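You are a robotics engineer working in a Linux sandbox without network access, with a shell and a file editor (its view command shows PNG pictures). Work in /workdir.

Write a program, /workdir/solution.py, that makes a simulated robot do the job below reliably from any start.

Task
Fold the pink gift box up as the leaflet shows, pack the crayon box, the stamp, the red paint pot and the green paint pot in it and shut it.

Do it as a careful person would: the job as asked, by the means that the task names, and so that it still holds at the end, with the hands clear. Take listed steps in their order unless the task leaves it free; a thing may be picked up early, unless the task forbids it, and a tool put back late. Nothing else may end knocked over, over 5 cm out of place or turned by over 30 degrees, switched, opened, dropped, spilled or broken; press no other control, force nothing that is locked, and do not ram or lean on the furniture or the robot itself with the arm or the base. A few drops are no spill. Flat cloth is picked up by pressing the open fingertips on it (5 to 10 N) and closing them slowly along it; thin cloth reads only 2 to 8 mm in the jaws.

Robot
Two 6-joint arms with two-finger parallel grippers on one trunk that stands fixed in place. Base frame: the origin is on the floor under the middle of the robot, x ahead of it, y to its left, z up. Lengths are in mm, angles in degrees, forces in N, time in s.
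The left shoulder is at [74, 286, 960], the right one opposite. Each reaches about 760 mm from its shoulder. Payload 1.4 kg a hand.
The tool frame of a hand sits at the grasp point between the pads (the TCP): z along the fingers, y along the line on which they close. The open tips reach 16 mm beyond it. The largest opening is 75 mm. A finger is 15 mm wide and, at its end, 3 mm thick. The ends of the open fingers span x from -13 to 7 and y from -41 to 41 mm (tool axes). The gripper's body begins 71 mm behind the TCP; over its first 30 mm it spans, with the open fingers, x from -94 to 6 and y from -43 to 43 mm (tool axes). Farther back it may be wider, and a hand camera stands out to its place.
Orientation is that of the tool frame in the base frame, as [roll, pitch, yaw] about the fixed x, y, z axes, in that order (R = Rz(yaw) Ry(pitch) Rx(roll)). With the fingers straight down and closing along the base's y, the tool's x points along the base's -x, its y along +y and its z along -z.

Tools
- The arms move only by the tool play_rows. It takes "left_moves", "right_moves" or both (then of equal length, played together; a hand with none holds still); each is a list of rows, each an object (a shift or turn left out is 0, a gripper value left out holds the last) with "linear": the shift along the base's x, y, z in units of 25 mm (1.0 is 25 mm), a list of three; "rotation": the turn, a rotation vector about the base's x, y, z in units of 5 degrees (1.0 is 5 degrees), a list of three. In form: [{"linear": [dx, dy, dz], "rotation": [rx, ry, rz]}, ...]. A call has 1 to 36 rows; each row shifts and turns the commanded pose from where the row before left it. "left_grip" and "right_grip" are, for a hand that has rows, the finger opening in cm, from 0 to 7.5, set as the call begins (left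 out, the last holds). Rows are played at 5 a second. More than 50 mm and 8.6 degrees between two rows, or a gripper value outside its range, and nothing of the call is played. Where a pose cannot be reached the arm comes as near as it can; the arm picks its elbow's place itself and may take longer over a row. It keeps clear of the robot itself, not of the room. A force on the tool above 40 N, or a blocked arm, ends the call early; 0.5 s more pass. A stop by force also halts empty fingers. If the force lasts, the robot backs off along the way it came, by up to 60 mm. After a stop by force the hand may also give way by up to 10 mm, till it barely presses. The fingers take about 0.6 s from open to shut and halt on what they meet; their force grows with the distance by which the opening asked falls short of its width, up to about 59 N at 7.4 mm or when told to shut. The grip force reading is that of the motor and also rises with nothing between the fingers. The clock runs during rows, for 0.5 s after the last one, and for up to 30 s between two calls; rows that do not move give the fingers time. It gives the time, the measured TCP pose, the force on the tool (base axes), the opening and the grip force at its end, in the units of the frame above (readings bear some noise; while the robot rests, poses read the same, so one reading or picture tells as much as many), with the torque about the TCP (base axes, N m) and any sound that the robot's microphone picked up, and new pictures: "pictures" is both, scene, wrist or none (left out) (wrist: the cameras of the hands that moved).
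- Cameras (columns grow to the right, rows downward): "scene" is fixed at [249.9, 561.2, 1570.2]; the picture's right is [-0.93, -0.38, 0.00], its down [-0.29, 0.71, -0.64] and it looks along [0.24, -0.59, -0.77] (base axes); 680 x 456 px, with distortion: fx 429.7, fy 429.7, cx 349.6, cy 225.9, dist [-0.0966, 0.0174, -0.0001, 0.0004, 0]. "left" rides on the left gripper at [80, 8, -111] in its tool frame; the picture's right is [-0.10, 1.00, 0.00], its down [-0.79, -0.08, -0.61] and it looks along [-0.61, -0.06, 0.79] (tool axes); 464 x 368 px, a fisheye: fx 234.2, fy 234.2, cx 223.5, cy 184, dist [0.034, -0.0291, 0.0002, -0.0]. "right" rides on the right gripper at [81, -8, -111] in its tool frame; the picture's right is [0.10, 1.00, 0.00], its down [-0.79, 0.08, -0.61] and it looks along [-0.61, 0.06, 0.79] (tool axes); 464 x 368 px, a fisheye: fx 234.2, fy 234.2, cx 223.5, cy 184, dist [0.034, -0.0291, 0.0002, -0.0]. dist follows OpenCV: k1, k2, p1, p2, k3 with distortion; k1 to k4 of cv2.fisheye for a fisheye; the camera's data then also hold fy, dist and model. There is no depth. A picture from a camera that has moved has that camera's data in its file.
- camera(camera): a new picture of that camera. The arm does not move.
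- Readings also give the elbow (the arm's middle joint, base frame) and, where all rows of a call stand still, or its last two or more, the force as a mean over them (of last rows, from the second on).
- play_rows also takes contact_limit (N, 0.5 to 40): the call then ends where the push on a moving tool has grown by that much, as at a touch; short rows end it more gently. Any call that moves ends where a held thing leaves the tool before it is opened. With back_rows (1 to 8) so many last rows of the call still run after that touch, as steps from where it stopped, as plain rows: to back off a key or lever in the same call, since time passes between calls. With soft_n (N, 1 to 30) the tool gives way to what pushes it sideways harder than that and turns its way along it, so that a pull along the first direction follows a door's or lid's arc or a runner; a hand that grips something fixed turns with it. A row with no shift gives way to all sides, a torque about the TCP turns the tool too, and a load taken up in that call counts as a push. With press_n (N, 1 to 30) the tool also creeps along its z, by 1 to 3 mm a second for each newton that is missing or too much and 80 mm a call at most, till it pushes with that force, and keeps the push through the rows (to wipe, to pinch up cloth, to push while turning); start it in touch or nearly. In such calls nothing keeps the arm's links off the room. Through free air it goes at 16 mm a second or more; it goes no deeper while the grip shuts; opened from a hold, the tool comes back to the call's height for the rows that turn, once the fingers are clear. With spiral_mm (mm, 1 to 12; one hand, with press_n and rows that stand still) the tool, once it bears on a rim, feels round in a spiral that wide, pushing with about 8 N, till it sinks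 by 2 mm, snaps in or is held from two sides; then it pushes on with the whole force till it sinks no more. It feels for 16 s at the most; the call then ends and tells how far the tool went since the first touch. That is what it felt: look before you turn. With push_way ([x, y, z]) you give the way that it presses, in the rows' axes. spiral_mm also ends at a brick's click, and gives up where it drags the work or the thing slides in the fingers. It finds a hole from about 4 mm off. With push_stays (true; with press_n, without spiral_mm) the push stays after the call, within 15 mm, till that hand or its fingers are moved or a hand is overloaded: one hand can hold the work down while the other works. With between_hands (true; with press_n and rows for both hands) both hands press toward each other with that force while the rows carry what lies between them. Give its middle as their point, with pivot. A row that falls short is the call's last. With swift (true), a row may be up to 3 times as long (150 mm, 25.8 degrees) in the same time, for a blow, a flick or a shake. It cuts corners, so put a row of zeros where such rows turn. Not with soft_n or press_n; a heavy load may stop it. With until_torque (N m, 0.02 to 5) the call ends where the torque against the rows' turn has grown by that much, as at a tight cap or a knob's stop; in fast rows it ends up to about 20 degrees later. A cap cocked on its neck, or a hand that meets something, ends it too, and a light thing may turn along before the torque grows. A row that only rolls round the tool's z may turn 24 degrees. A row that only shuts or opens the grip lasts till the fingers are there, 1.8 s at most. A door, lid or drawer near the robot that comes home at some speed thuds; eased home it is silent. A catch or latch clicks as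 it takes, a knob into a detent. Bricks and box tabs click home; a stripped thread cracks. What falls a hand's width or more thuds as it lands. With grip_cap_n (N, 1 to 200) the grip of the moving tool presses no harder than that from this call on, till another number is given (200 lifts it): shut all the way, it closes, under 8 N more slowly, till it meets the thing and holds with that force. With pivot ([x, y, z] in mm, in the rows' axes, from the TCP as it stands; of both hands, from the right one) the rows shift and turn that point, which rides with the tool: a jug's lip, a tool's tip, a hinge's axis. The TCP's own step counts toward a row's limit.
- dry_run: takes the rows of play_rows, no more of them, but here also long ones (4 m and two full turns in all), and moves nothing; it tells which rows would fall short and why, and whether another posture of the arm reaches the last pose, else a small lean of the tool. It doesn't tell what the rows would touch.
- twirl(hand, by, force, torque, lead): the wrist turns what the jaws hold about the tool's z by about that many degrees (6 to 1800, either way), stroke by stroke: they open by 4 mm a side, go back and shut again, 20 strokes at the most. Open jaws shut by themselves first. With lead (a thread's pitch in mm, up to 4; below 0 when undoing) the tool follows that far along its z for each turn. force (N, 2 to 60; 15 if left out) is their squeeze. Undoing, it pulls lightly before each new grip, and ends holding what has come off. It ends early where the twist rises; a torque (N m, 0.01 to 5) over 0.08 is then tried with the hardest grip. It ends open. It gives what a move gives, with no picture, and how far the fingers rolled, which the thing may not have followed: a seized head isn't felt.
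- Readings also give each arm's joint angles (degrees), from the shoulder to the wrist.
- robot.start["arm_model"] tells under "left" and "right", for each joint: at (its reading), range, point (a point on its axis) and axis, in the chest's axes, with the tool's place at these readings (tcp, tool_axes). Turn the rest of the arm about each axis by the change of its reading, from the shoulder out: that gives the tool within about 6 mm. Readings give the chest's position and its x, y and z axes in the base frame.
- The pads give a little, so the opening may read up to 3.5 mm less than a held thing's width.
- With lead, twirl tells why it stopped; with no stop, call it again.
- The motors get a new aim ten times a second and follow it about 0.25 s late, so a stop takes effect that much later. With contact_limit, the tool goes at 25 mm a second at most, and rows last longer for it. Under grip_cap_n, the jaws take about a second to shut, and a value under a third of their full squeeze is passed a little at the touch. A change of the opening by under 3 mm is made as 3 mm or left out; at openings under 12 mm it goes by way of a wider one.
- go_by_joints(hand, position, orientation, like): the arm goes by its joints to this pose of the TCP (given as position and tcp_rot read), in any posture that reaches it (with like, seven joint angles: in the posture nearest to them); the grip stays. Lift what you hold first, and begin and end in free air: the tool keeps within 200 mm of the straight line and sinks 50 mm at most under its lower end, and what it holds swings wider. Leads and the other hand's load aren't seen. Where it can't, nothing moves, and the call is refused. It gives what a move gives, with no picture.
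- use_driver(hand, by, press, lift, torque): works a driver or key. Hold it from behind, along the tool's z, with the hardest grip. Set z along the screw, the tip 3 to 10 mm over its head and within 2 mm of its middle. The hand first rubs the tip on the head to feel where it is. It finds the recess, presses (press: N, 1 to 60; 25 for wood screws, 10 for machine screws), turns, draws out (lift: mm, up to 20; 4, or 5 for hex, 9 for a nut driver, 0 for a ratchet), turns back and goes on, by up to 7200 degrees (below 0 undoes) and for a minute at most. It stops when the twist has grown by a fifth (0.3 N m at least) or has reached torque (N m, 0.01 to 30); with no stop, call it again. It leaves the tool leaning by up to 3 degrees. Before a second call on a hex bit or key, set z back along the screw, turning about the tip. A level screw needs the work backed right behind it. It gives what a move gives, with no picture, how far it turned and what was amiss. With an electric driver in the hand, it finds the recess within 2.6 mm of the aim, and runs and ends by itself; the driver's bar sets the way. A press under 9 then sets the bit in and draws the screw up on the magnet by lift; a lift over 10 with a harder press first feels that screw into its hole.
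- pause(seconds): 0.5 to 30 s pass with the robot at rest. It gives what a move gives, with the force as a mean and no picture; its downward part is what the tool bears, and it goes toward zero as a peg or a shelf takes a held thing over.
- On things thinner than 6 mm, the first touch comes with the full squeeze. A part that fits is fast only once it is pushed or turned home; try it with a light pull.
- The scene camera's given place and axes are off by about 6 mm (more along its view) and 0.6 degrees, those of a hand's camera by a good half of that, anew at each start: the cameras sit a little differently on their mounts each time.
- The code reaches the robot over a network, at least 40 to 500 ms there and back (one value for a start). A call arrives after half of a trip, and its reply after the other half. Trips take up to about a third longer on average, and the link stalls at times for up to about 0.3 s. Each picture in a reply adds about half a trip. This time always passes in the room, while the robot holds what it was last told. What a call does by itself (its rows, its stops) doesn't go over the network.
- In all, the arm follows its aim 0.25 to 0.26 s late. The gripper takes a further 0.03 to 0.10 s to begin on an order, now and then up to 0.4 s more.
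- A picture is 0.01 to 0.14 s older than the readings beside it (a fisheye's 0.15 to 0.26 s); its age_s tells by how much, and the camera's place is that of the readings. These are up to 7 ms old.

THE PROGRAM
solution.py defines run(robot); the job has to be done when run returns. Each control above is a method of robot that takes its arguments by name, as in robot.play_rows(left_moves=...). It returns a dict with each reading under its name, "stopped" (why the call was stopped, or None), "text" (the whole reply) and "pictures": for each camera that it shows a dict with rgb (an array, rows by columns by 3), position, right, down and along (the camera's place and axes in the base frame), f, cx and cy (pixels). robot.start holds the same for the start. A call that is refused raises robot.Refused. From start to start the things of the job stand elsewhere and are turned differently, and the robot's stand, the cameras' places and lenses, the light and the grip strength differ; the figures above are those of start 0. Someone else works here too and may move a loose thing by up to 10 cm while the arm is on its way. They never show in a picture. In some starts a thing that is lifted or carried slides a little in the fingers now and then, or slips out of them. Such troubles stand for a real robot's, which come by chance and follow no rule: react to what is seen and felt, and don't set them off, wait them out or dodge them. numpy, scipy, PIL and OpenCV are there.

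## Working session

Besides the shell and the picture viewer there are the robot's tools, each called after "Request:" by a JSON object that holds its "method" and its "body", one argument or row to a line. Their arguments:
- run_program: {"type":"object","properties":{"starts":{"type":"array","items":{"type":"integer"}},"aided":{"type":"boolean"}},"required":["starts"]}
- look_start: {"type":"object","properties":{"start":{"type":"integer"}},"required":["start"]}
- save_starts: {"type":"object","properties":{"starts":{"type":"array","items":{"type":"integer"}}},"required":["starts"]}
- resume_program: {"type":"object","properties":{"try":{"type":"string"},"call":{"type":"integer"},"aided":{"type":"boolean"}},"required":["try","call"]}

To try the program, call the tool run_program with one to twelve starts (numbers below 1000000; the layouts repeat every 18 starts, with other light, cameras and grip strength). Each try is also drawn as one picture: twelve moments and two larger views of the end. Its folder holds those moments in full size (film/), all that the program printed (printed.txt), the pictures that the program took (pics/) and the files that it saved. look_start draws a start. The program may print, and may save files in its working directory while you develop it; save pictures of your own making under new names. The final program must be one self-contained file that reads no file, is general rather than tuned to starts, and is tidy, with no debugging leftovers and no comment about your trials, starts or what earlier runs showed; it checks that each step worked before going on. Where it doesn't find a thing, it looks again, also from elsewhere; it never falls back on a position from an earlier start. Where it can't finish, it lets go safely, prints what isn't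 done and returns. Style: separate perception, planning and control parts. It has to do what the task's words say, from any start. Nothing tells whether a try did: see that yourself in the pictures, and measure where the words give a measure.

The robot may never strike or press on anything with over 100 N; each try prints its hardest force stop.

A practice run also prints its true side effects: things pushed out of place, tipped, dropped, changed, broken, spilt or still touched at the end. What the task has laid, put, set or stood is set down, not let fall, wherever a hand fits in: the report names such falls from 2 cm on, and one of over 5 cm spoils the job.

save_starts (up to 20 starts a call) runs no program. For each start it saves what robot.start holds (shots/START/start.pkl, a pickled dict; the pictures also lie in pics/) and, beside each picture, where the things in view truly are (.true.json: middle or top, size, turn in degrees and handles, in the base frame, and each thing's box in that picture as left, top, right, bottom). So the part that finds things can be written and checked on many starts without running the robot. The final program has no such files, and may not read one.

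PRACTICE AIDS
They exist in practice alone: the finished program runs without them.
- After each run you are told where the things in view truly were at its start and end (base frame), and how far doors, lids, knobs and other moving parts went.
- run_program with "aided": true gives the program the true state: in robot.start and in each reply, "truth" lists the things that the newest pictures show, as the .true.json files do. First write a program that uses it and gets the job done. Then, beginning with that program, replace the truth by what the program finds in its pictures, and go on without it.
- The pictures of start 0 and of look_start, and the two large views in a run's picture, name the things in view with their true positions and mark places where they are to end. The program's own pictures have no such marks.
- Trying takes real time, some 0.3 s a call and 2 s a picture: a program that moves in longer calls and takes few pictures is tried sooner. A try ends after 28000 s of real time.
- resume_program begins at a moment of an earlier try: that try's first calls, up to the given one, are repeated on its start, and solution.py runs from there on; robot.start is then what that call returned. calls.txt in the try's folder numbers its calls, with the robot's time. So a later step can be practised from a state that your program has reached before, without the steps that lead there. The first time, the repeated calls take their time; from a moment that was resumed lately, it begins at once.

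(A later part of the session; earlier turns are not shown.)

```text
truly, parts that move: pink gift box right side turns from 90 (shut) to 0 (open) degrees: 0 at the start, 0 to 139.7 on the way, 89.4 at the end; pink gift box right back ear turns from 90 (shut) to 0 (open) degrees: 0 at the start, -11 to 161.5 on the way, 84.9 at the end; pink gift box right front ear turns from 90 (shut) to 0 (open) degrees: -0 at the start, -11 to 162.1 on the way, 89.6 at the end; pink gift box back wall turns from 90 (shut) to 0 (open) degrees: -0 at the start, -0.1 to 0.4 on the way, 0 at the end; pink gift box right lid wing turns from 90 (shut) to 0 (open) degrees: 0 at the start, 0 to 168.6 on the way, 91.5 at the end; pink gift box front wall turns from 90 (shut) to 0 (open) degrees: -0 at the start, -0.3 to 90.7 on the way, 89.3 at the end; pink gift box wall top turns from 90 (shut) to 0 (open) degrees: -0 at the start, -0 to 98 on the way, 91.9 at the end; pink gift box inner wall turns from 90 (shut) to 0 (open) degrees: 0 at the start, -0.1 to 100.7 on the way, 87.2 at the end
!! box [ 399.  164. -328.]
TROUBLE the left hand was halted (stopped in row 2 (left hand): the force on the tool passed its limit at 40 N (the readings are from after the stop); the commanded pose is now the measured one)
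calls 353 t 487.5 real 1048 cpu 15

start 8: the program ran to its end; ended at 477 s after 335 calls; force stops 0; side effects: gift box is still touched; gift box left side is still touched; picture: runs/075_start8/film.png
truly, at the start (base frame, mm): pink gift box middle [414.0, 241.0, 741.0], turned 179.0 degrees; crayon box middle [414.0, -242.0, 757.0], turned 114.0 degrees; pink gift box inside top [414.0, 240.0, 743.0], turned 179.0 degrees; stamp middle [568.0, -182.0, 758.0], turned 105.0 degrees; red paint pot middle [505.0, -248.0, 763.0], turned 91.0 degrees; green paint pot middle [477.0, -177.0, 763.0], turned 131.0 degrees; pink gift box right lid wing middle [313.0, 46.0, 741.0], turned to 0.0 degrees (shut 90.0, open 0.0); pink gift box right back ear middle [304.0, 144.0, 741.0], turned to 0.0 degrees (shut 90.0, open 0.0); pink gift box lid middle [412.0, 48.0, 741.0], turned to 0.0 degrees (shut 90.0, open 0.0); pink gift box back wall middle [413.0, 142.0, 741.0], turned to -0.0 degrees (shut 90.0, open 0.0); goods board middle [494.0, -211.0, 744.0], turned 111.0 degrees; pink gift box right side middle [305.0, 242.0, 741.0], turned to 0.0 degrees (shut 90.0, open 0.0); pink gift box lid flap middle [411.0, -41.0, 741.0], turned to 0.0 degrees (shut 90.0, open 0.0); pink gift box left lid wing middle [511.0, 44.0, 741.0], turned to 0.0 degrees (shut 90.0, open 0.0); pink gift box left back ear middle [522.0, 142.0, 741.0], turned to 0.0 degrees (shut 90.0, open 0.0); pink gift box right front ear middle [306.0, 344.0, 741.0], turned to -0.0 degrees (shut 90.0, open 0.0)
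truly, at the end (base frame, mm): pink gift box middle [354.0, 127.0, 741.0], turned 0.0 degrees; crayon box middle [414.0, -242.0, 757.0], turned 114.0 degrees; pink gift box inside top [354.0, 129.0, 743.0], turned 0.0 degrees; stamp middle [568.0, -182.0, 758.0], turned 105.0 degrees; red paint pot middle [505.0, -248.0, 763.0], turned 91.0 degrees; green paint pot middle [477.0, -177.0, 763.0], turned 131.0 degrees; pink gift box left side middle [268.0, 128.0, 764.0], turned to 90.5 degrees (shut 90.0, open 0.0); pink gift box left back ear middle [265.0, 226.0, 764.0], turned to -6.1 degrees (shut 90.0, open 0.0); pink gift box inner wall middle [354.0, 44.0, 792.0], turned to 63.9 degrees (shut 90.0, open 0.0); pink gift box back wall middle [354.0, 227.0, 742.0], turned to 0.0 degrees (shut 90.0, open 0.0); pink gift box wall top middle [353.0, 23.0, 780.0], turned to 43.0 degrees (shut 90.0, open 0.0); pink gift box front wall middle [353.0, 37.0, 759.0], turned to 51.7 degrees (shut 90.0, open 0.0); pink gift box left front ear middle [296.0, 53.0, 764.0], turned to 87.7 degrees (shut 90.0, open 0.0); pink gift box right front ear middle [414.0, 50.0, 767.0], turned to 82.5 degrees (shut 90.0, open 0.0); pink gift box left lid wing middle [274.0, 324.0, 759.0], turned to 92.6 degrees (shut 90.0, open 0.0); pink gift box right side middle [443.0, 127.0, 764.0], turned to 83.9 degrees (shut 90.0, open 0.0)
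truly, parts that move: pink gift box right lid wing turns from 90 (shut) to 0 (open) degrees: 0 at the start, 0 to 168.4 on the way, 91.3 at the end; pink gift box right back ear turns from 90 (shut) to 0 (open) degrees: 0 at the start, -16.7 to 0.1 on the way, -3.4 at the end; pink gift box lid turns from 90 (shut) to 0 (open) degrees: 0 at the start, 0 to 0.1 on the way, -0 at the end; pink gift box back wall turns from 90 (shut) to 0 (open) degrees: -0 at the start, -0.1 to 1.4 on the way, 0 at the end; pink gift box right side turns from 90 (shut) to 0 (open) degrees: 0 at the start, 0 to 142 on the way, 83.9 at the end; pink gift box lid flap turns from 90 (shut) to 0 (open) degrees: 0 at the start, 0 to 85.2 on the way, 40.5 at the end; pink gift box left lid wing turns from 90 (shut) to 0 (open) degrees: 0 at the start, 0 to 170.1 on the way, 92.6 at the end; pink gift box left back ear turns from 90 (shut) to 0 (open) degrees: 0 at the start, -20.1 to 0.4 on the way, -6.1 at the end
!! box [414. 241.  -1.]
TROUBLE the front wall could not be rolled over
calls 335 t 476.6 real 1054 cpu 15

start 13: the program ran to its end; ended at 577 s after 340 calls; force stops 1, the hardest at 40 N; side effects: gift box is still touched; gift box left side is still touched; picture: runs/075_start13/film.png
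truly, at the start (base frame, mm): pink gift box middle [461.0, 213.0, 741.0], turned 175.0 degrees; crayon box middle [602.0, -194.0, 757.0], turned -79.0 degrees; pink gift box inside top [461.0, 211.0, 743.0], turned 175.0 degrees; stamp middle [439.0, -218.0, 758.0], turned -88.0 degrees; red paint pot middle [516.0, -168.0, 763.0], turned -102.0 degrees; green paint pot middle [527.0, -244.0, 763.0], turned -62.0 degrees; pink gift box right back ear middle [344.0, 124.0, 741.0], turned to 0.0 degrees (shut 90.0, open 0.0); pink gift box right lid wing middle [345.0, 26.0, 741.0], turned to 0.0 degrees (shut 90.0, open 0.0); pink gift box right side middle [352.0, 223.0, 741.0], turned to 0.0 degrees (shut 90.0, open 0.0); pink gift box lid middle [444.0, 21.0, 741.0], turned to 0.0 degrees (shut 90.0, open 0.0); pink gift box back wall middle [453.0, 114.0, 741.0], turned to -0.0 degrees (shut 90.0, open 0.0); pink gift box lid flap middle [437.0, -69.0, 741.0], turned to 0.0 degrees (shut 90.0, open 0.0); goods board middle [518.0, -207.0, 744.0], turned -82.0 degrees; pink gift box right front ear middle [361.0, 324.0, 741.0], turned to -0.0 degrees (shut 90.0, open 0.0); pink gift box left lid wing middle [543.0, 9.0, 741.0], turned to 0.0 degrees (shut 90.0, open 0.0); pink gift box left back ear middle [561.0, 105.0, 741.0], turned to 0.0 degrees (shut 90.0, open 0.0)
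truly, at the end (base frame, mm): pink gift box middle [380.0, 135.0, 741.0], turned -1.0 degrees; crayon box middle [602.0, -194.0, 757.0], turned -79.0 degrees; pink gift box inside top [380.0, 137.0, 743.0], turned -1.0 degrees; stamp middle [439.0, -218.0, 758.0], turned -88.0 degrees; red paint pot middle [516.0, -168.0, 763.0], turned -102.0 degrees; green paint pot middle [527.0, -244.0, 763.0], turned -62.0 degrees; pink gift box inner wall middle [379.0, 45.0, 791.0], turned to 63.2 degrees (shut 90.0, open 0.0); pink gift box left side middle [293.0, 137.0, 764.0], turned to 88.6 degrees (shut 90.0, open 0.0); pink gift box left back ear middle [295.0, 235.0, 764.0], turned to 0.7 degrees (shut 90.0, open 0.0); pink gift box wall top middle [378.0, 26.0, 776.0], turned to 41.5 degrees (shut 90.0, open 0.0); pink gift box back wall middle [382.0, 235.0, 742.0], turned to 0.0 degrees (shut 90.0, open 0.0); pink gift box front wall middle [379.0, 42.0, 757.0], turned to 44.0 degrees (shut 90.0, open 0.0); pink gift box left front ear middle [320.0, 61.0, 765.0], turned to 85.2 degrees (shut 90.0, open 0.0); pink gift box right front ear middle [441.0, 57.0, 768.0], turned to 82.0 degrees (shut 90.0, open 0.0); pink gift box right side middle [470.0, 134.0, 764.0], turned to 81.5 degrees (shut 90.0, open 0.0); pink gift box left lid wing middle [302.0, 333.0, 759.0], turned to 91.5 degrees (shut 90.0, open 0.0)
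truly, parts that move: pink gift box right back ear turns from 90 (shut) to 0 (open) degrees: 0 at the start, -8.5 to 0 on the way, 0 at the end; pink gift box right lid wing turns from 90 (shut) to 0 (open) degrees: 0 at the start, 0 to 168.2 on the way, 92.8 at the end; pink gift box right side turns from 90 (shut) to 0 (open) degrees: 0 at the start, 0 to 138.1 on the way, 81.5 at the end; pink gift box lid turns from 90 (shut) to 0 (open) degrees: 0 at the start, 0 to 0.1 on the way, -0 at the end; pink gift box back wall turns from 90 (shut) to 0 (open) degrees: -0 at the start, -0.1 to 1.4 on the way, 0 at the end; pink gift box lid flap turns from 90 (shut) to 0 (open) degrees: 0 at the start, 0 to 91.7 on the way, 44.3 at the end; pink gift box right front ear turns from 90 (shut) to 0 (open) degrees: -0 at the start, -8.5 to 160.2 on the way, 82 at the end; pink gift box left lid wing turns from 90 (shut) to 0 (open) degrees: 0 at the start, 0 to 167.6 on the way, 91.5 at the end
!! box [461. 213.  -5.]
TROUBLE the front wall could not be rolled over
calls 340 t 576.4 real 1294 cpu 15

start 16: the program ran to its end; ended at 844 s after 596 calls; force stops 0; side effects: none; picture: runs/075_start16/film.png
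truly, at the start (base frame, mm): pink gift box middle [441.0, 211.0, 741.0], turned 154.0 degrees; crayon box middle [561.0, -232.0, 757.0], turned -84.0 degrees; pink gift box inside top [441.0, 209.0, 743.0], turned 154.0 degrees; stamp middle [396.0, -242.0, 758.0], turned -93.0 degrees; red paint pot middle [477.0, -199.0, 763.0], turned -107.0 degrees; green paint pot middle [482.0, -275.0, 763.0], turned -67.0 degrees; pink gift box right lid wing middle [265.0, 79.0, 741.0], turned to 0.0 degrees (shut 90.0, open 0.0); pink gift box right back ear middle [300.0, 171.0, 741.0], turned to 0.0 degrees (shut 90.0, open 0.0); pink gift box lid middle [355.0, 37.0, 741.0], turned to -0.0 degrees (shut 90.0, open 0.0); pink gift box lid flap middle [315.0, -43.0, 741.0], turned to 0.0 degrees (shut 90.0, open 0.0); pink gift box back wall middle [397.0, 122.0, 741.0], turned to -0.0 degrees (shut 90.0, open 0.0); pink gift box right side middle [344.0, 259.0, 741.0], turned to 0.0 degrees (shut 90.0, open 0.0); pink gift box left lid wing middle [443.0, -9.0, 741.0], turned to 0.0 degrees (shut 90.0, open 0.0); pink gift box left back ear middle [495.0, 74.0, 741.0], turned to 0.0 degrees (shut 90.0, open 0.0); goods board middle [476.0, -237.0, 744.0], turned -87.0 degrees; pink gift box right front ear middle [389.0, 350.0, 741.0], turned to -0.0 degrees (shut 90.0, open 0.0)
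truly, at the end (base frame, mm): pink gift box middle [374.0, -101.0, 741.0], turned 0.0 degrees; crayon box middle [371.0, -73.0, 752.0], turned 0.0 degrees; pink gift box inside top [374.0, -100.0, 743.0], turned 0.0 degrees; stamp middle [374.0, -131.0, 753.0], turned -86.0 degrees; red paint pot middle [320.0, -130.0, 758.0], turned -105.0 degrees; green paint pot middle [422.0, -129.0, 758.0], turned -67.0 degrees; pink gift box lid middle [374.0, -10.0, 847.0], turned to 49.7 degrees (shut 90.0, open 0.0); pink gift box wall top middle [375.0, -175.0, 787.0], turned to 90.5 degrees (shut 90.0, open 0.0); pink gift box lid flap middle [374.0, -41.0, 923.0], turned to 61.1 degrees (shut 90.0, open 0.0); pink gift box inner wall middle [375.0, -171.0, 764.0], turned to 88.6 degrees (shut 90.0, open 0.0); pink gift box front wall middle [375.0, -178.0, 764.0], turned to 89.4 degrees (shut 90.0, open 0.0); pink gift box left front ear middle [317.0, -175.0, 764.0], turned to 89.6 degrees (shut 90.0, open 0.0); pink gift box left lid wing middle [291.0, -28.0, 847.0], turned to 86.4 degrees (shut 90.0, open 0.0); pink gift box right lid wing middle [457.0, -27.0, 847.0], turned to 86.4 degrees (shut 90.0, open 0.0); pink gift box back wall middle [374.0, -11.0, 759.0], turned to 51.1 degrees (shut 90.0, open 0.0); pink gift box left side middle [288.0, -102.0, 764.0], turned to 90.1 degrees (shut 90.0, open 0.0)
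truly, parts that move: pink gift box right lid wing turns from 90 (shut) to 0 (open) degrees: 0 at the start, 0 to 170.7 on the way, 86.4 at the end; pink gift box right back ear turns from 90 (shut) to 0 (open) degrees: 0 at the start, -14.4 to 159.7 on the way, 87.3 at the end; pink gift box lid turns from 90 (shut) to 0 (open) degrees: -0 at the start, -0.1 to 84.5 on the way, 49.7 at the end; pink gift box lid flap turns from 90 (shut) to 0 (open) degrees: 0 at the start, 0 to 106.3 on the way, 61.1 at the end; pink gift box back wall turns from 90 (shut) to 0 (open) degrees: -0 at the start, -0.4 to 90.6 on the way, 51.1 at the end; pink gift box right side turns from 90 (shut) to 0 (open) degrees: 0 at the start, 0 to 141.3 on the way, 89.9 at the end; pink gift box left lid wing turns from 90 (shut) to 0 (open) degrees: 0 at the start, 0 to 166.4 on the way, 86.4 at the end; pink gift box left back ear turns from 90 (shut) to 0 (open) degrees: 0 at the start, -13 to 159.7 on the way, 87 at the end
!! box [441. 211. -26.]
TROUBLE the lid does not stay shut
calls 596 t 843.4 real 1904 cpu 28

start 3: the program ran to its end; ended at 730 s after 483 calls; force stops 1, the hardest at 40 N; side effects: none; picture: runs/075_start3/film.png
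truly, at the start (base frame, mm): pink gift box middle [393.0, 248.0, 741.0], turned -153.0 degrees; crayon box middle [533.0, -165.0, 757.0], turned -59.0 degrees; pink gift box inside top [394.0, 246.0, 743.0], turned -153.0 degrees; stamp middle [386.0, -241.0, 758.0], turned -68.0 degrees; red paint pot middle [442.0, -169.0, 763.0], turned -82.0 degrees; green paint pot middle [478.0, -237.0, 763.0], turned -42.0 degrees; pink gift box right back ear middle [341.0, 110.0, 741.0], turned to 0.0 degrees (shut 90.0, open 0.0); pink gift box right side middle [296.0, 198.0, 741.0], turned to 0.0 degrees (shut 90.0, open 0.0); goods board middle [457.0, -204.0, 744.0], turned -62.0 degrees; pink gift box right lid wing middle [395.0, 28.0, 741.0], turned to 0.0 degrees (shut 90.0, open 0.0); pink gift box back wall middle [439.0, 160.0, 741.0], turned to -0.0 degrees (shut 90.0, open 0.0); pink gift box right front ear middle [250.0, 289.0, 741.0], turned to -0.0 degrees (shut 90.0, open 0.0); pink gift box lid middle [482.0, 76.0, 741.0], turned to 0.0 degrees (shut 90.0, open 0.0); pink gift box front wall middle [348.0, 336.0, 741.0], turned to -0.0 degrees (shut 90.0, open 0.0); pink gift box lid flap middle [522.0, -4.0, 741.0], turned to 0.0 degrees (shut 90.0, open 0.0); pink gift box wall top middle [336.0, 359.0, 741.0], turned to -0.0 degrees (shut 90.0, open 0.0)
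truly, at the end (base frame, mm): pink gift box middle [366.0, 54.0, 741.0], turned -1.0 degrees; crayon box middle [369.0, 82.0, 752.0], turned -2.0 degrees; pink gift box inside top [366.0, 55.0, 743.0], turned -1.0 degrees; stamp middle [363.0, 22.0, 753.0], turned -92.0 degrees; red paint pot middle [313.0, 23.0, 758.0], turned -83.0 degrees; green paint pot middle [413.0, 21.0, 758.0], turned -44.0 degrees; pink gift box lid flap middle [371.0, 290.0, 851.0], turned to 41.6 degrees (shut 90.0, open 0.0); pink gift box lid middle [370.0, 231.0, 789.0], turned to 35.7 degrees (shut 90.0, open 0.0); pink gift box left lid wing middle [288.0, 224.0, 804.0], turned to 91.5 degrees (shut 90.0, open 0.0); pink gift box wall top middle [365.0, -20.0, 787.0], turned to 90.2 degrees (shut 90.0, open 0.0); pink gift box right lid wing middle [451.0, 221.0, 804.0], turned to 91.4 degrees (shut 90.0, open 0.0); pink gift box front wall middle [365.0, -23.0, 764.0], turned to 89.3 degrees (shut 90.0, open 0.0); pink gift box inner wall middle [365.0, -16.0, 764.0], turned to 88.9 degrees (shut 90.0, open 0.0); pink gift box left front ear middle [307.0, -19.0, 764.0], turned to 89.6 degrees (shut 90.0, open 0.0); pink gift box left back ear middle [306.0, 132.0, 764.0], turned to 81.3 degrees (shut 90.0, open 0.0); pink gift box back wall middle [368.0, 153.0, 743.0], turned to 3.0 degrees (shut 90.0, open 0.0)
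truly, parts that move: pink gift box right back ear turns from 90 (shut) to 0 (open) degrees: 0 at the start, -10.6 to 155.2 on the way, 80.4 at the end; pink gift box right side turns from 90 (shut) to 0 (open) degrees: 0 at the start, 0 to 139.4 on the way, 89.2 at the end; pink gift box right lid wing turns from 90 (shut) to 0 (open) degrees: 0 at the start, 0 to 166.9 on the way, 91.4 at the end; pink gift box back wall turns from 90 (shut) to 0 (open) degrees: -0 at the start, -0.1 to 5.9 on the way, 3 at the end; pink gift box right front ear turns from 90 (shut) to 0 (open) degrees: -0 at the start, -10.6 to 160.7 on the way, 89.6 at the end; pink gift box lid turns from 90 (shut) to 0 (open) degrees: 0 at the start, 0 to 36.1 on the way, 35.7 at the end; pink gift box front wall turns from 90 (shut) to 0 (open) degrees: -0 at the start, -0.4 to 90.8 on the way, 89.3 at the end; pink gift box lid flap turns from 90 (shut) to 0 (open) degrees: 0 at the start, 0 to 86.4 on the way, 41.6 at the end
!! box [ 393.  248. -333.]
calls 483 t 729.7 real 1637 cpu 22

start 9: the program ran to its end; ended at 663 s after 467 calls; force stops 0; side effects: none; picture: runs/075_start9/film.png
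truly, at the start (base frame, mm): pink gift box middle [484.0, 127.0, 741.0], turned 172.0 degrees; crayon box middle [339.0, -297.0, 757.0], turned 91.0 degrees; pink gift box inside top [484.0, 125.0, 743.0], turned 172.0 degrees; stamp middle [504.0, -302.0, 758.0], turned 82.0 degrees; red paint pot middle [420.0, -338.0, 763.0], turned 68.0 degrees; green paint pot middle [423.0, -262.0, 763.0], turned 108.0 degrees; pink gift box right back ear middle [362.0, 45.0, 741.0], turned to 0.0 degrees (shut 90.0, open 0.0); pink gift box right side middle [376.0, 142.0, 741.0], turned to 0.0 degrees (shut 90.0, open 0.0); goods board middle [424.0, -300.0, 744.0], turned 88.0 degrees; pink gift box right lid wing middle [358.0, -53.0, 741.0], turned to 0.0 degrees (shut 90.0, open 0.0); pink gift box lid flap middle [443.0, -153.0, 741.0], turned to 0.0 degrees (shut 90.0, open 0.0); pink gift box back wall middle [470.0, 29.0, 741.0], turned to -0.0 degrees (shut 90.0, open 0.0); pink gift box right front ear middle [391.0, 243.0, 741.0], turned to -0.0 degrees (shut 90.0, open 0.0); pink gift box lid middle [456.0, -64.0, 741.0], turned to 0.0 degrees (shut 90.0, open 0.0); pink gift box front wall middle [498.0, 225.0, 741.0], turned to -0.0 degrees (shut 90.0, open 0.0); pink gift box left lid wing middle [554.0, -81.0, 741.0], turned to 0.0 degrees (shut 90.0, open 0.0)
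truly, at the end (base frame, mm): pink gift box middle [367.0, 49.0, 741.0], turned -2.0 degrees; crayon box middle [384.0, 74.0, 752.0], turned -3.0 degrees; pink gift box inside top [367.0, 51.0, 743.0], turned -2.0 degrees; stamp middle [362.0, 17.0, 753.0], turned 87.0 degrees; red paint pot middle [311.0, 16.0, 758.0], turned 67.0 degrees; green paint pot middle [413.0, 14.0, 758.0], turned 45.0 degrees; pink gift box lid flap middle [373.0, 286.0, 850.0], turned to 41.5 degrees (shut 90.0, open 0.0); pink gift box lid middle [372.0, 227.0, 788.0], turned to 34.9 degrees (shut 90.0, open 0.0); pink gift box left lid wing middle [290.0, 221.0, 804.0], turned to 91.0 degrees (shut 90.0, open 0.0); pink gift box right lid wing middle [453.0, 216.0, 804.0], turned to 90.4 degrees (shut 90.0, open 0.0); pink gift box wall top middle [364.0, -25.0, 786.0], turned to 91.0 degrees (shut 90.0, open 0.0); pink gift box left front ear middle [306.0, -23.0, 764.0], turned to 89.6 degrees (shut 90.0, open 0.0); pink gift box front wall middle [364.0, -28.0, 764.0], turned to 89.3 degrees (shut 90.0, open 0.0); pink gift box inner wall middle [365.0, -21.0, 764.0], turned to 88.1 degrees (shut 90.0, open 0.0); pink gift box back wall middle [369.0, 148.0, 743.0], turned to 3.2 degrees (shut 90.0, open 0.0); pink gift box left back ear middle [307.0, 127.0, 764.0], turned to 82.9 degrees (shut 90.0, open 0.0)
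truly, parts that move: pink gift box right back ear turns from 90 (shut) to 0 (open) degrees: 0 at the start, -8.9 to 159 on the way, 81 at the end; pink gift box right side turns from 90 (shut) to 0 (open) degrees: 0 at the start, 0 to 138.4 on the way, 89.2 at the end; pink gift box right lid wing turns from 90 (shut) to 0 (open) degrees: 0 at the start, 0 to 166.5 on the way, 90.4 at the end; pink gift box lid flap turns from 90 (shut) to 0 (open) degrees: 0 at the start, 0 to 87.1 on the way, 41.5 at the end; pink gift box back wall turns from 90 (shut) to 0 (open) degrees: -0 at the start, -0.1 to 26.8 on the way, 3.2 at the end; pink gift box right front ear turns from 90 (shut) to 0 (open) degrees: -0 at the start, -8.9 to 157.2 on the way, 89.6 at the end; pink gift box lid turns from 90 (shut) to 0 (open) degrees: 0 at the start, -0.1 to 35.3 on the way, 34.9 at the end; pink gift box front wall turns from 90 (shut) to 0 (open) degrees: -0 at the start, -1.5 to 90.7 on the way, 89.3 at the end
!! box [484. 127.  -8.]
calls 467 t 663.3 real 1477 cpu 21

start 10: the program ran to its end; ended at 794 s after 576 calls; force stops 0; side effects: none; picture: runs/075_start10/film.png
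truly, at the start (base frame, mm): pink gift box middle [440.0, 271.0, 741.0], turned -161.0 degrees; crayon box middle [512.0, -181.0, 757.0], turned -102.0 degrees; pink gift box inside top [440.0, 269.0, 743.0], turned -161.0 degrees; stamp middle [353.0, -140.0, 758.0], turned -111.0 degrees; red paint pot middle [443.0, -124.0, 763.0], turned -125.0 degrees; green paint pot middle [423.0, -197.0, 763.0], turned -85.0 degrees; pink gift box right back ear middle [368.0, 143.0, 741.0], turned to 0.0 degrees (shut 90.0, open 0.0); pink gift box right side middle [336.0, 236.0, 741.0], turned to 0.0 degrees (shut 90.0, open 0.0); pink gift box right lid wing middle [408.0, 54.0, 741.0], turned to 0.0 degrees (shut 90.0, open 0.0); pink gift box right front ear middle [304.0, 333.0, 741.0], turned to -0.0 degrees (shut 90.0, open 0.0); pink gift box back wall middle [471.0, 177.0, 741.0], turned to -0.0 degrees (shut 90.0, open 0.0); goods board middle [430.0, -160.0, 744.0], turned -105.0 degrees; pink gift box lid middle [501.0, 88.0, 741.0], turned to 0.0 degrees (shut 90.0, open 0.0); pink gift box front wall middle [408.0, 365.0, 741.0], turned to -0.0 degrees (shut 90.0, open 0.0); pink gift box wall top middle [400.0, 390.0, 741.0], turned to -0.0 degrees (shut 90.0, open 0.0); pink gift box inner wall middle [392.0, 414.0, 741.0], turned to 0.0 degrees (shut 90.0, open 0.0)
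truly, at the end (base frame, mm): pink gift box middle [353.0, 45.0, 741.0], turned -2.0 degrees; crayon box middle [358.0, 74.0, 752.0], turned 177.0 degrees; pink gift box inside top [353.0, 47.0, 743.0], turned -2.0 degrees; stamp middle [352.0, 13.0, 753.0], turned -92.0 degrees; red paint pot middle [304.0, 15.0, 758.0], turned -125.0 degrees; green paint pot middle [402.0, 8.0, 758.0], turned -85.0 degrees; pink gift box lid flap middle [359.0, 281.0, 850.0], turned to 43.6 degrees (shut 90.0, open 0.0); pink gift box lid middle [358.0, 223.0, 788.0], turned to 35.2 degrees (shut 90.0, open 0.0); pink gift box wall top middle [351.0, -29.0, 786.0], turned to 93.7 degrees (shut 90.0, open 0.0); pink gift box left lid wing middle [276.0, 217.0, 803.0], turned to 90.7 degrees (shut 90.0, open 0.0); pink gift box right lid wing middle [439.0, 212.0, 803.0], turned to 92.1 degrees (shut 90.0, open 0.0); pink gift box front wall middle [351.0, -32.0, 764.0], turned to 89.4 degrees (shut 90.0, open 0.0); pink gift box inner wall middle [351.0, -25.0, 764.0], turned to 85.4 degrees (shut 90.0, open 0.0); pink gift box left front ear middle [293.0, -27.0, 764.0], turned to 89.6 degrees (shut 90.0, open 0.0); pink gift box back wall middle [355.0, 144.0, 743.0], turned to 2.9 degrees (shut 90.0, open 0.0); pink gift box left back ear middle [293.0, 124.0, 764.0], turned to 80.5 degrees (shut 90.0, open 0.0)
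truly, parts that move: pink gift box right back ear turns from 90 (shut) to 0 (open) degrees: 0 at the start, -15.4 to 159.2 on the way, 82.1 at the end; pink gift box right side turns from 90 (shut) to 0 (open) degrees: 0 at the start, 0 to 141.4 on the way, 89.8 at the end; pink gift box right lid wing turns from 90 (shut) to 0 (open) degrees: 0 at the start, 0 to 170.1 on the way, 92.1 at the end; pink gift box right front ear turns from 90 (shut) to 0 (open) degrees: -0 at the start, -15.4 to 155.1 on the way, 89.6 at the end; pink gift box back wall turns from 90 (shut) to 0 (open) degrees: -0 at the start, -0.1 to 5.3 on the way, 2.9 at the end; pink gift box lid turns from 90 (shut) to 0 (open) degrees: 0 at the start, 0 to 36.6 on the way, 35.2 at the end; pink gift box front wall turns from 90 (shut) to 0 (open) degrees: -0 at the start, -5.7 to 90.7 on the way, 89.4 at the end; pink gift box wall top turns from 90 (shut) to 0 (open) degrees: -0 at the start, -0 to 98 on the way, 93.7 at the end
!! box [ 440.  271. -341.]
TROUBLE the lid does not stay shut
calls 576 t 793.7 real 1759 cpu 24

start 12: the program ran to its end; ended at 883 s after 595 calls; force stops 0; side effects: none; picture: runs/075_start12/film.png
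truly, at the start (base frame, mm): pink gift box middle [440.0, 128.0, 741.0], turned 146.0 degrees; crayon box middle [571.0, -225.0, 757.0], turned -87.0 degrees; pink gift box inside top [439.0, 127.0, 743.0], turned 146.0 degrees; stamp middle [406.0, -225.0, 758.0], turned -96.0 degrees; red paint pot middle [489.0, -187.0, 763.0], turned -110.0 degrees; green paint pot middle [489.0, -263.0, 763.0], turned -70.0 degrees; pink gift box right lid wing middle [248.0, 21.0, 741.0], turned to 0.0 degrees (shut 90.0, open 0.0); pink gift box right back ear middle [294.0, 107.0, 741.0], turned to 0.0 degrees (shut 90.0, open 0.0); pink gift box lid middle [332.0, -32.0, 741.0], turned to -0.0 degrees (shut 90.0, open 0.0); pink gift box back wall middle [384.0, 46.0, 741.0], turned to -0.0 degrees (shut 90.0, open 0.0); pink gift box right side middle [349.0, 189.0, 741.0], turned to 0.0 degrees (shut 90.0, open 0.0); pink gift box lid flap middle [282.0, -106.0, 741.0], turned to 0.0 degrees (shut 90.0, open 0.0); goods board middle [486.0, -225.0, 744.0], turned -90.0 degrees; pink gift box left lid wing middle [412.0, -90.0, 741.0], turned to 0.0 degrees (shut 90.0, open 0.0); pink gift box left back ear middle [475.0, -15.0, 741.0], turned to 0.0 degrees (shut 90.0, open 0.0); pink gift box right front ear middle [406.0, 273.0, 741.0], turned to -0.0 degrees (shut 90.0, open 0.0)
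truly, at the end (base frame, mm): pink gift box middle [377.0, -75.0, 741.0], turned -6.0 degrees; crayon box middle [377.0, -57.0, 752.0], turned -6.0 degrees; pink gift box inside top [377.0, -74.0, 743.0], turned -6.0 degrees; stamp middle [371.0, -107.0, 753.0], turned -96.0 degrees; red paint pot middle [323.0, -99.0, 758.0], turned -116.0 degrees; green paint pot middle [419.0, -111.0, 758.0], turned -76.0 degrees; pink gift box lid middle [386.0, 12.0, 846.0], turned to 51.8 degrees (shut 90.0, open 0.0); pink gift box wall top middle [370.0, -149.0, 786.0], turned to 90.7 degrees (shut 90.0, open 0.0); pink gift box left front ear middle [312.0, -143.0, 764.0], turned to 89.6 degrees (shut 90.0, open 0.0); pink gift box front wall middle [369.0, -152.0, 764.0], turned to 89.3 degrees (shut 90.0, open 0.0); pink gift box inner wall middle [370.0, -145.0, 764.0], turned to 88.4 degrees (shut 90.0, open 0.0); pink gift box lid flap middle [383.0, -19.0, 926.0], turned to 41.0 degrees (shut 90.0, open 0.0); pink gift box left lid wing middle [301.0, 3.0, 845.0], turned to 85.1 degrees (shut 90.0, open 0.0); pink gift box right lid wing middle [467.0, -13.0, 845.0], turned to 85.1 degrees (shut 90.0, open 0.0); pink gift box back wall middle [386.0, 15.0, 759.0], turned to 51.6 degrees (shut 90.0, open 0.0); pink gift box left side middle [291.0, -67.0, 764.0], turned to 89.4 degrees (shut 90.0, open 0.0)
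truly, parts that move: pink gift box right lid wing turns from 90 (shut) to 0 (open) degrees: 0 at the start, 0 to 169.6 on the way, 85.1 at the end; pink gift box right back ear turns from 90 (shut) to 0 (open) degrees: 0 at the start, -13.3 to 163.6 on the way, 87.1 at the end; pink gift box lid turns from 90 (shut) to 0 (open) degrees: -0 at the start, -0.1 to 87 on the way, 51.8 at the end; pink gift box back wall turns from 90 (shut) to 0 (open) degrees: -0 at the start, -0.3 to 90.6 on the way, 51.6 at the end; pink gift box right side turns from 90 (shut) to 0 (open) degrees: 0 at the start, 0 to 140.6 on the way, 89.4 at the end; pink gift box lid flap turns from 90 (shut) to 0 (open) degrees: 0 at the start, 0 to 92.8 on the way, 41 at the end; pink gift box left lid wing turns from 90 (shut) to 0 (open) degrees: 0 at the start, 0 to 168.9 on the way, 85.1 at the end; pink gift box left back ear turns from 90 (shut) to 0 (open) degrees: 0 at the start, -12.9 to 159 on the way, 86.4 at the end
!! box [440. 128. -34.]
TROUBLE the lid does not stay shut
calls 595 t 882.8 real 1994 cpu 26

start 2: the program ran to its end; ended at 607 s after 396 calls; force stops 1, the hardest at 40 N; side effects: gift box inner is still touched; picture: runs/075_start2/film.png
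truly, at the start (base frame, mm): pink gift box middle [439.0, 268.0, 741.0], turned -152.0 degrees; crayon box middle [516.0, -230.0, 757.0], turned -100.0 degrees; pink gift box inside top [439.0, 266.0, 743.0], turned -152.0 degrees; stamp middle [355.0, -194.0, 758.0], turned -109.0 degrees; red paint pot middle [444.0, -175.0, 763.0], turned -123.0 degrees; green paint pot middle [427.0, -249.0, 763.0], turned -83.0 degrees; pink gift box right side middle [343.0, 216.0, 741.0], turned to 0.0 degrees (shut 90.0, open 0.0); pink gift box right back ear middle [390.0, 129.0, 741.0], turned to 0.0 degrees (shut 90.0, open 0.0); goods board middle [433.0, -211.0, 744.0], turned -103.0 degrees; pink gift box back wall middle [486.0, 180.0, 741.0], turned to -0.0 degrees (shut 90.0, open 0.0); pink gift box right lid wing middle [444.0, 48.0, 741.0], turned to 0.0 degrees (shut 90.0, open 0.0); pink gift box right front ear middle [294.0, 306.0, 741.0], turned to -0.0 degrees (shut 90.0, open 0.0); pink gift box lid middle [530.0, 98.0, 741.0], turned to 0.0 degrees (shut 90.0, open 0.0); pink gift box front wall middle [392.0, 355.0, 741.0], turned to -0.0 degrees (shut 90.0, open 0.0); pink gift box wall top middle [379.0, 378.0, 741.0], turned to -0.0 degrees (shut 90.0, open 0.0); pink gift box inner wall middle [367.0, 400.0, 741.0], turned to 0.0 degrees (shut 90.0, open 0.0)
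truly, at the end (base frame, mm): pink gift box middle [343.0, 106.0, 741.0], turned 16.0 degrees; crayon box middle [516.0, -230.0, 757.0], turned -100.0 degrees; pink gift box inside top [343.0, 107.0, 743.0], turned 16.0 degrees; stamp middle [355.0, -194.0, 758.0], turned -109.0 degrees; red paint pot middle [444.0, -175.0, 763.0], turned -123.0 degrees; green paint pot middle [427.0, -249.0, 763.0], turned -83.0 degrees; pink gift box inner wall middle [360.0, 47.0, 783.0], turned to 81.0 degrees (shut 90.0, open 0.0); pink gift box wall top middle [366.0, 26.0, 789.0], turned to 41.6 degrees (shut 90.0, open 0.0); pink gift box front wall middle [365.0, 28.0, 764.0], turned to 79.4 degrees (shut 90.0, open 0.0); pink gift box left front ear middle [306.0, 25.0, 763.0], turned to 101.5 degrees (shut 90.0, open 0.0); pink gift box right front ear middle [417.0, 56.0, 763.0], turned to 101.5 degrees (shut 90.0, open 0.0); pink gift box right back ear middle [382.0, 191.0, 763.0], turned to 92.7 degrees (shut 90.0, open 0.0); pink gift box left side middle [261.0, 82.0, 764.0], turned to 92.1 degrees (shut 90.0, open 0.0); pink gift box right side middle [426.0, 129.0, 764.0], turned to 92.1 degrees (shut 90.0, open 0.0); pink gift box back wall middle [316.0, 201.0, 742.0], turned to 0.0 degrees (shut 90.0, open 0.0); pink gift box right lid wing middle [368.0, 317.0, 759.0], turned to 92.1 degrees (shut 90.0, open 0.0)
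truly, parts that move: pink gift box right side turns from 90 (shut) to 0 (open) degrees: 0 at the start, 0 to 141.8 on the way, 92.1 at the end; pink gift box right back ear turns from 90 (shut) to 0 (open) degrees: 0 at the start, -16.4 to 170.3 on the way, 92.7 at the end; pink gift box back wall turns from 90 (shut) to 0 (open) degrees: -0 at the start, -0.1 to 0.4 on the way, 0 at the end; pink gift box right lid wing turns from 90 (shut) to 0 (open) degrees: 0 at the start, 0 to 169.4 on the way, 92.1 at the end; pink gift box right front ear turns from 90 (shut) to 0 (open) degrees: -0 at the start, -16.5 to 160 on the way, 101.5 at the end; pink gift box lid turns from 90 (shut) to 0 (open) degrees: 0 at the start, -0.1 to 0.2 on the way, -0 at the end; pink gift box front wall turns from 90 (shut) to 0 (open) degrees: -0 at the start, -1.1 to 90.7 on the way, 79.4 at the end; pink gift box wall top turns from 90 (shut) to 0 (open) degrees: -0 at the start, -0.5 to 98.4 on the way, 41.6 at the end
!! box [ 439.  268. -332.]
TROUBLE the back ear- does not stay in
calls 396 t 606.3 real 1405 cpu 18

start 17: the program ran to its end; ended at 1032 s after 610 calls; force stops 1, the hardest at 40 N; side effects: none; picture: runs/075_start17/film.png
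truly, at the start (base frame, mm): pink gift box middle [356.0, 318.0, 741.0], turned 180.0 degrees; crayon box middle [461.0, -144.0, 757.0], turned -88.0 degrees; pink gift box inside top [356.0, 317.0, 743.0], turned 180.0 degrees; stamp middle [296.0, -142.0, 758.0], turned -97.0 degrees; red paint pot middle [379.0, -105.0, 763.0], turned -111.0 degrees; green paint pot middle [378.0, -181.0, 763.0], turned -71.0 degrees; pink gift box back wall middle [356.0, 219.0, 741.0], turned to -0.0 degrees (shut 90.0, open 0.0); pink gift box lid middle [356.0, 125.0, 741.0], turned to 0.0 degrees (shut 90.0, open 0.0); goods board middle [376.0, -143.0, 744.0], turned -91.0 degrees; pink gift box right back ear middle [247.0, 220.0, 741.0], turned to 0.0 degrees (shut 90.0, open 0.0); pink gift box right lid wing middle [257.0, 122.0, 741.0], turned to 0.0 degrees (shut 90.0, open 0.0); pink gift box lid flap middle [356.0, 36.0, 741.0], turned to 0.0 degrees (shut 90.0, open 0.0); pink gift box left back ear middle [465.0, 220.0, 741.0], turned to 0.0 degrees (shut 90.0, open 0.0); pink gift box left lid wing middle [455.0, 122.0, 741.0], turned to 0.0 degrees (shut 90.0, open 0.0); pink gift box right side middle [247.0, 318.0, 741.0], turned to 0.0 degrees (shut 90.0, open 0.0); pink gift box left side middle [466.0, 318.0, 741.0], turned to 0.0 degrees (shut 90.0, open 0.0)
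truly, at the end (base frame, mm): pink gift box middle [380.0, -32.0, 741.0], turned -4.0 degrees; crayon box middle [396.0, -11.0, 752.0], turned 170.0 degrees; pink gift box inside top [380.0, -30.0, 743.0], turned -4.0 degrees; stamp middle [375.0, -62.0, 753.0], turned 175.0 degrees; red paint pot middle [325.0, -57.0, 758.0], turned -115.0 degrees; green paint pot middle [423.0, -66.0, 758.0], turned -46.0 degrees; pink gift box wall top middle [375.0, -105.0, 787.0], turned to 89.8 degrees (shut 90.0, open 0.0); pink gift box lid middle [386.0, 58.0, 847.0], turned to 50.6 degrees (shut 90.0, open 0.0); pink gift box front wall middle [375.0, -109.0, 764.0], turned to 89.4 degrees (shut 90.0, open 0.0); pink gift box inner wall middle [375.0, -101.0, 764.0], turned to 89.3 degrees (shut 90.0, open 0.0); pink gift box left front ear middle [318.0, -101.0, 763.0], turned to 89.6 degrees (shut 90.0, open 0.0); pink gift box lid flap middle [384.0, 26.0, 923.0], turned to 57.9 degrees (shut 90.0, open 0.0); pink gift box left lid wing middle [303.0, 46.0, 846.0], turned to 91.8 degrees (shut 90.0, open 0.0); goods board middle [377.0, -190.0, 744.0], turned -94.0 degrees; pink gift box right lid wing middle [466.0, 35.0, 846.0], turned to 90.7 degrees (shut 90.0, open 0.0); pink gift box back wall middle [386.0, 59.0, 759.0], turned to 51.4 degrees (shut 90.0, open 0.0)
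truly, parts that move: pink gift box back wall turns from 90 (shut) to 0 (open) degrees: -0 at the start, -0.1 to 90.5 on the way, 51.4 at the end; pink gift box lid turns from 90 (shut) to 0 (open) degrees: 0 at the start, 0 to 84.9 on the way, 50.6 at the end; pink gift box right back ear turns from 90 (shut) to 0 (open) degrees: 0 at the start, -16 to 159.1 on the way, 88.5 at the end; pink gift box right lid wing turns from 90 (shut) to 0 (open) degrees: 0 at the start, 0 to 167.9 on the way, 90.7 at the end; pink gift box lid flap turns from 90 (shut) to 0 (open) degrees: 0 at the start, 0 to 106.3 on the way, 57.9 at the end; pink gift box left back ear turns from 90 (shut) to 0 (open) degrees: 0 at the start, -17.4 to 160.1 on the way, 88.2 at the end; pink gift box left lid wing turns from 90 (shut) to 0 (open) degrees: 0 at the start, 0 to 169.4 on the way, 91.8 at the end; pink gift box right side turns from 90 (shut) to 0 (open) degrees: 0 at the start, 0 to 141.7 on the way, 91.6 at the end
!! box [356. 318.   0.]
TROUBLE the lid does not stay shut
calls 610 t 1031.4 real 2266 cpu 27
```

```bash
cd /workdir; for s in 16 17; do echo "### $s"; sed -n '/== shut_lid/,$p' runs/075_start$s/log.txt | cut -c1-150 | sed 's/gap.*//; s/z 741.0//' | head -64; done
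```

```text
### 16
== shut_lid call 414 t 610.4
  -- lower_lid call 414
 TRUE84 lowered [ 367.   56. -179.]  back=90 lid=63
  -- tuck 100 call 419
 see85 t624 r ok 69/87 [-6.6 -3.2 -1.3] lid 65/63 
   f 0 [  1.  75. 105.] lag [-1. -2. -3.] F [-1.8 -1.6] 
 TRUE86  [ 367.   56. -179.]  flap=44
   f 0 [ 1. 74. 92.] lag [-1.  1. -1.] F [-2.5 -2.4] 
 TRUE87  [ 367.   56. -179.]  back=87 lid=69 flap=52
 see88 t633 r ok 70/82 [-7.9 -0.7 -1.6] back 86/90 lid 71/67 flap 50/54 be- 84/90 be+ 81/90 
   f 0 [-0. 76. 81.] lag [ 0. -3.  3.] F [-3.8 -2.7] 
 TRUE89  [ 367.   56. -179.]  back=90 flap=63 be-=90 be+=90
   f 0 [-0. 71. 78.] lag [ 0. -1.  2.] F [-5.9 -2.9] 
 TRUE90  [ 367.   56. -179.]  flap=79
   f 0 [-2. 67. 76.] lag [ 2. -1.  0.] F [-8.2 -3.4] 
 TRUE91  [ 367.   56. -179.]  lid=76 flap=74
   f 0 [-1. 67. 72.] lag [ 1. -6.  2.] F [-11.   -4.2] 
 TRUE92  [ 367.   57. -180.]  lid=78
   f 0 [-1. 67. 71.] lag [ 1. -5.  1.] F [-11.6  -4.3] 
 TRUE93  [ 367.   57. -180.]  flap=72
   f 0 [-1. 68. 63.] lag [ 1. -6.  1.] F [-11.7  -4. ] 
 TRUE94  [ 367.   57. -180.]  lid=81 flap=62
   f 0 [-1. 70. 59.] lag [ 1. -7. -2.] F [-11.6  -4.1] 
 TRUE95  [ 367.   57. -180.]  lid=83 flap=54
   f 0 [-1. 70. 57.] lag [ 1. -6. -8.] F [-11.3  -4.4] 
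 TRUE96  [ 367.   57. -180.]  flap=50
   f 0 [-1. 70. 55.] lag [  1.  -6. -11.] F [-11.   -4.6] 
 TRUE97  [ 367.   57. -180.]  lid=84 flap=47
  -- press call 448
 TRUE98 before park [ 367.   39. -180.]  back=51 lid=50 flap=62 be-=86 be+=86
 see99 t662 r ok 94/118 [-7.6 -3.3 -0.7] back 86/51 lid 93/50 flap 90/62 be+ 81/86 ?[('back', 'lid', 'flap')]
 see100 t667 r ok 70/89 [-6.7 -3.2 -0.6] back 51/51 lid 49/50 flap 55/62 
  -- lower_lid call 458
 TRUE101 lowered [ 372.   30. -183.]  front=90 lid=62 w-=91 w+=89
  -- tuck 107 call 463
 see102 t680 r NO 31/79 [-7.7 57.8  3.4] back 88/68 lid 67/60 flap 55/61 be- 83/101 be+ 81/100 w- 94/89 ?[('lid',)]
   f 0 [  0.  71. 100.] lag [-0.  0. -3.] F [-0.4 -0.7] 
 TRUE103  [ 368.  -22. -184.]  front=89 back=68 lid=60 be-=100 be+=100 w-=89 w+=88
   f 0 [ 1. 72. 88.] lag [-1.  0. -1.] F [-1.3 -1.7] 
 TRUE104  [ 368.  -22. -184.]  
 see105 t690 r NO 55/99 [-7.7 57.8  2.4] back 85/51 lid 73/50 be+ 81/86 ?[('lid',)]
   f 0 [ 1. 70. 79.] lag [-1.  0.  1.] F [-1.6 -1.8] 
 TRUE106  [ 368.  -22. -183.]  back=51 lid=50 be-=86 be+=86
   f 0 [ 0. 62. 79.] lag [-0.  5. -2.] F [-1.7 -1.7] 
 TRUE107  [ 368.  -22. -183.]  
   f 0 [ 2. 59. 77.] lag [-2.  4. -2.] F [-2.1 -1.7] 
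 TRUE108  [ 368.  -22. -183.]  
   f 0 [-1. 53. 76.] lag [ 1.  5. -2.] F [-2.  -1.6] 
 TRUE109  [ 368.  -22. -183.]  
   f 0 [-1. 55. 72.] lag [ 1.  3. -1.] F [-0.7 -0.9] 
 TRUE110  [ 368.  -22. -183.]  
   f 0 [ 0. 56. 66.] lag [-0.  3. -3.] F [-0.7 -0.7] 
 TRUE111  [ 368.  -22. -183.]  
   f 0 [-0. 56. 60.] lag [ 0.  4. -4.] F [-0.7 -0.7] 
 TRUE112  [ 368.  -22. -183.]  
   f 0 [-0. 56. 53.] lag [ 0.  4. -4.] F [-0.7 -0.6] 
 TRUE113  [ 368.  -22. -183.]  
   f 0 [-1. 56. 49.] lag [ 1.  4. -4.] F [-0.7 -0.7] 
 TRUE114  [ 368.  -22. -183.]  
  -- press call 492
 TRUE115 before park [ 368.  -22. -183.]  
 see116 t718 r ok 88/122 [-8.8 -2.7 -0.8] lid 45/50 flap 55/61 w- 94/89 ?[('lid',)]
 see117 t723 r ok 69/88 [-8.3 -3.1 -0.9] back 58/51 lid 45/50 flap 55/61 w- 94/89 ?[('lid',)]
 see118 t729 r ok 81/93 [-8.4 -3.5 -0.9] back 57/51 lid 45/50 flap 55/61 be+ 81/86 w- 94/89 ?[('lid',)]
### 17
== shut_lid call 438 t 769.9
  -- lower_lid call 438
 TRUE86 lowered [ 364.   62. -179.]  back=90 lid=63
  -- tuck 100 call 443
 see87 t785 r ok 69/97 [-5.4  1.1 -0.8] lid 65/63 
   f 0 [ -2.  73. 104.] lag [ 2. -0. -4.] F [-0.9 -1.1] 
 TRUE88  [ 364.   62. -179.]  
   f 0 [-2. 73. 93.] lag [ 2.  1. -3.] F [-1.9 -2.3] 
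 TRUE89  [ 364.   62. -179.]  back=89 lid=68 flap=53
 see90 t797 r ok 64/78 [-5.8  1.9 -0.7] back 86/90 lid 71/66 be- 84/90 be+ 85/90 
   f 0 [-2. 75. 80.] lag [ 2. -3.  3.] F [-3.  -2.6] 
 TRUE91  [ 364.   62. -179.]  back=90 lid=70 flap=62 be-=90 be+=90
   f 0 [-2. 71. 77.] lag [ 2. -2.  3.] F [-5.  -2.6] 
 TRUE92  [ 364.   62. -179.]  flap=76
   f 0 [ 1. 67. 75.] lag [-1. -2.  1.] F [-7.2 -2.9] 
 TRUE93  [ 364.   62. -179.]  lid=77 flap=66
   f 0 [ 1. 67. 71.] lag [-1. -6.  3.] F [-10.4  -3.8] 
 TRUE94  [ 364.   62. -179.]  lid=78 flap=68
   f 0 [ 1. 67. 70.] lag [-1. -6.  2.] F [-11.7  -4.1] 
 TRUE95  [ 364.   62. -179.]  
   f 0 [ 1. 68. 65.] lag [-1. -5. -0.] F [-11.7  -4.1] 
 TRUE96  [ 364.   62. -179.]  lid=81 flap=63
   f 0 [ 0. 69. 58.] lag [-0. -6. -1.] F [-11.6  -4.1] 
 TRUE97  [ 364.   62. -179.]  lid=84 flap=51
   f 0 [ 0. 69. 56.] lag [-0. -6. -7.] F [-11.2  -4.4] 
 TRUE98  [ 364.   62. -179.]  flap=47
   f 0 [ 1. 70. 55.] lag [ -1.  -6. -11.] F [-10.9  -4.7] 
 TRUE99  [ 364.   62. -179.]  lid=85 flap=44
  -- press call 472
 TRUE100 before park [ 364.   43. -180.]  back=51 lid=50 flap=62 be-=86 be+=87
 see101 t835 r ok 105/123 [-4.1  1.1 -0.4] back 49/51 lid 54/50 flap 58/62 
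  -- lower_lid call 480
 TRUE102 lowered [ 371.   32. -182.]  front=90 lid=62 fe+=90 w-=90 w+=92
  -- tuck 107 call 485
 see103 t847 r NO 24/98 [-12.1  30.1   1.6] lid 67/60 w- 94/87 w+ 94/87 ?[('lid',)]
   f 0 [-2. 71. 99.] lag [ 2.  0. -3.] F [-0.4 -0.7] 
 TRUE104  [ 372.   14. -182.]  front=89 lid=59 s-=90 w-=86 w+=85
   f 0 [ 1. 72. 85.] lag [-1.  0.  1.] F [-0.8 -0.9] 
 TRUE105  [ 372.   14. -182.]  
 see106 t859 r NO 31/91 [-12.1  30.1   1.6] back 85/57 lid 73/55 ?[('lid',)]
   f 0 [ 0. 69. 79.] lag [-0.  0.  1.] F [-0.8 -0.9] 
 TRUE107  [ 372.   14. -182.]  back=57 lid=55 s+=91 be-=88 be+=88
   f 0 [ 0. 62. 78.] lag [-0.  4. -1.] F [-0.8 -0.5] 
 TRUE108  [ 372.   14. -182.]  
   f 0 [ 0. 58. 78.] lag [-0.  4. -3.] F [-1.1 -0.6] 
 TRUE109  [ 372.   14. -182.]  
   f 0 [ 2. 53. 76.] lag [-2.  4. -2.] F [-1.4 -0.7] 
 TRUE110  [ 372.   14. -182.]  
   f 0 [ 0. 55. 73.] lag [-0.  3. -2.] F [-0.4 -0.3] 
 TRUE111  [ 372.   14. -182.]  
   f 0 [-2. 58. 67.] lag [ 2.  2. -3.] F [-0.4 -0.4] 
 TRUE112  [ 372.   14. -182.]  
   f 0 [-1. 58. 60.] lag [ 1.  3. -3.] F [-0.4 -0.5] 
 TRUE113  [ 372.   14. -182.]  
   f 0 [ 0. 59. 52.] lag [-0.  1. -2.] F [-0.4 -0.6] 
 TRUE114  [ 372.   14. -182.]  
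   f 0 [-0. 60. 46.] lag [ 0.  0. -2.] F [-0.8 -0.9] 
 TRUE115  [ 372.   14. -182.]  
  -- press call 514
 TRUE116 before park [ 372.   14. -182.]  back=52 lid=51 w-=87 w+=89
 see117 t896 r ok 65/85 [-4.1 -0.6 -0.8] back 51/52 lid 54/51 flap 55/62 w- 94/87 w+ 94/89 
  -- lower_lid call 522
 TRUE118 lowered [ 375.    2. -182.]  front=90 lid=62 s-=91 w+=87
  -- tuck 114 call 527
```

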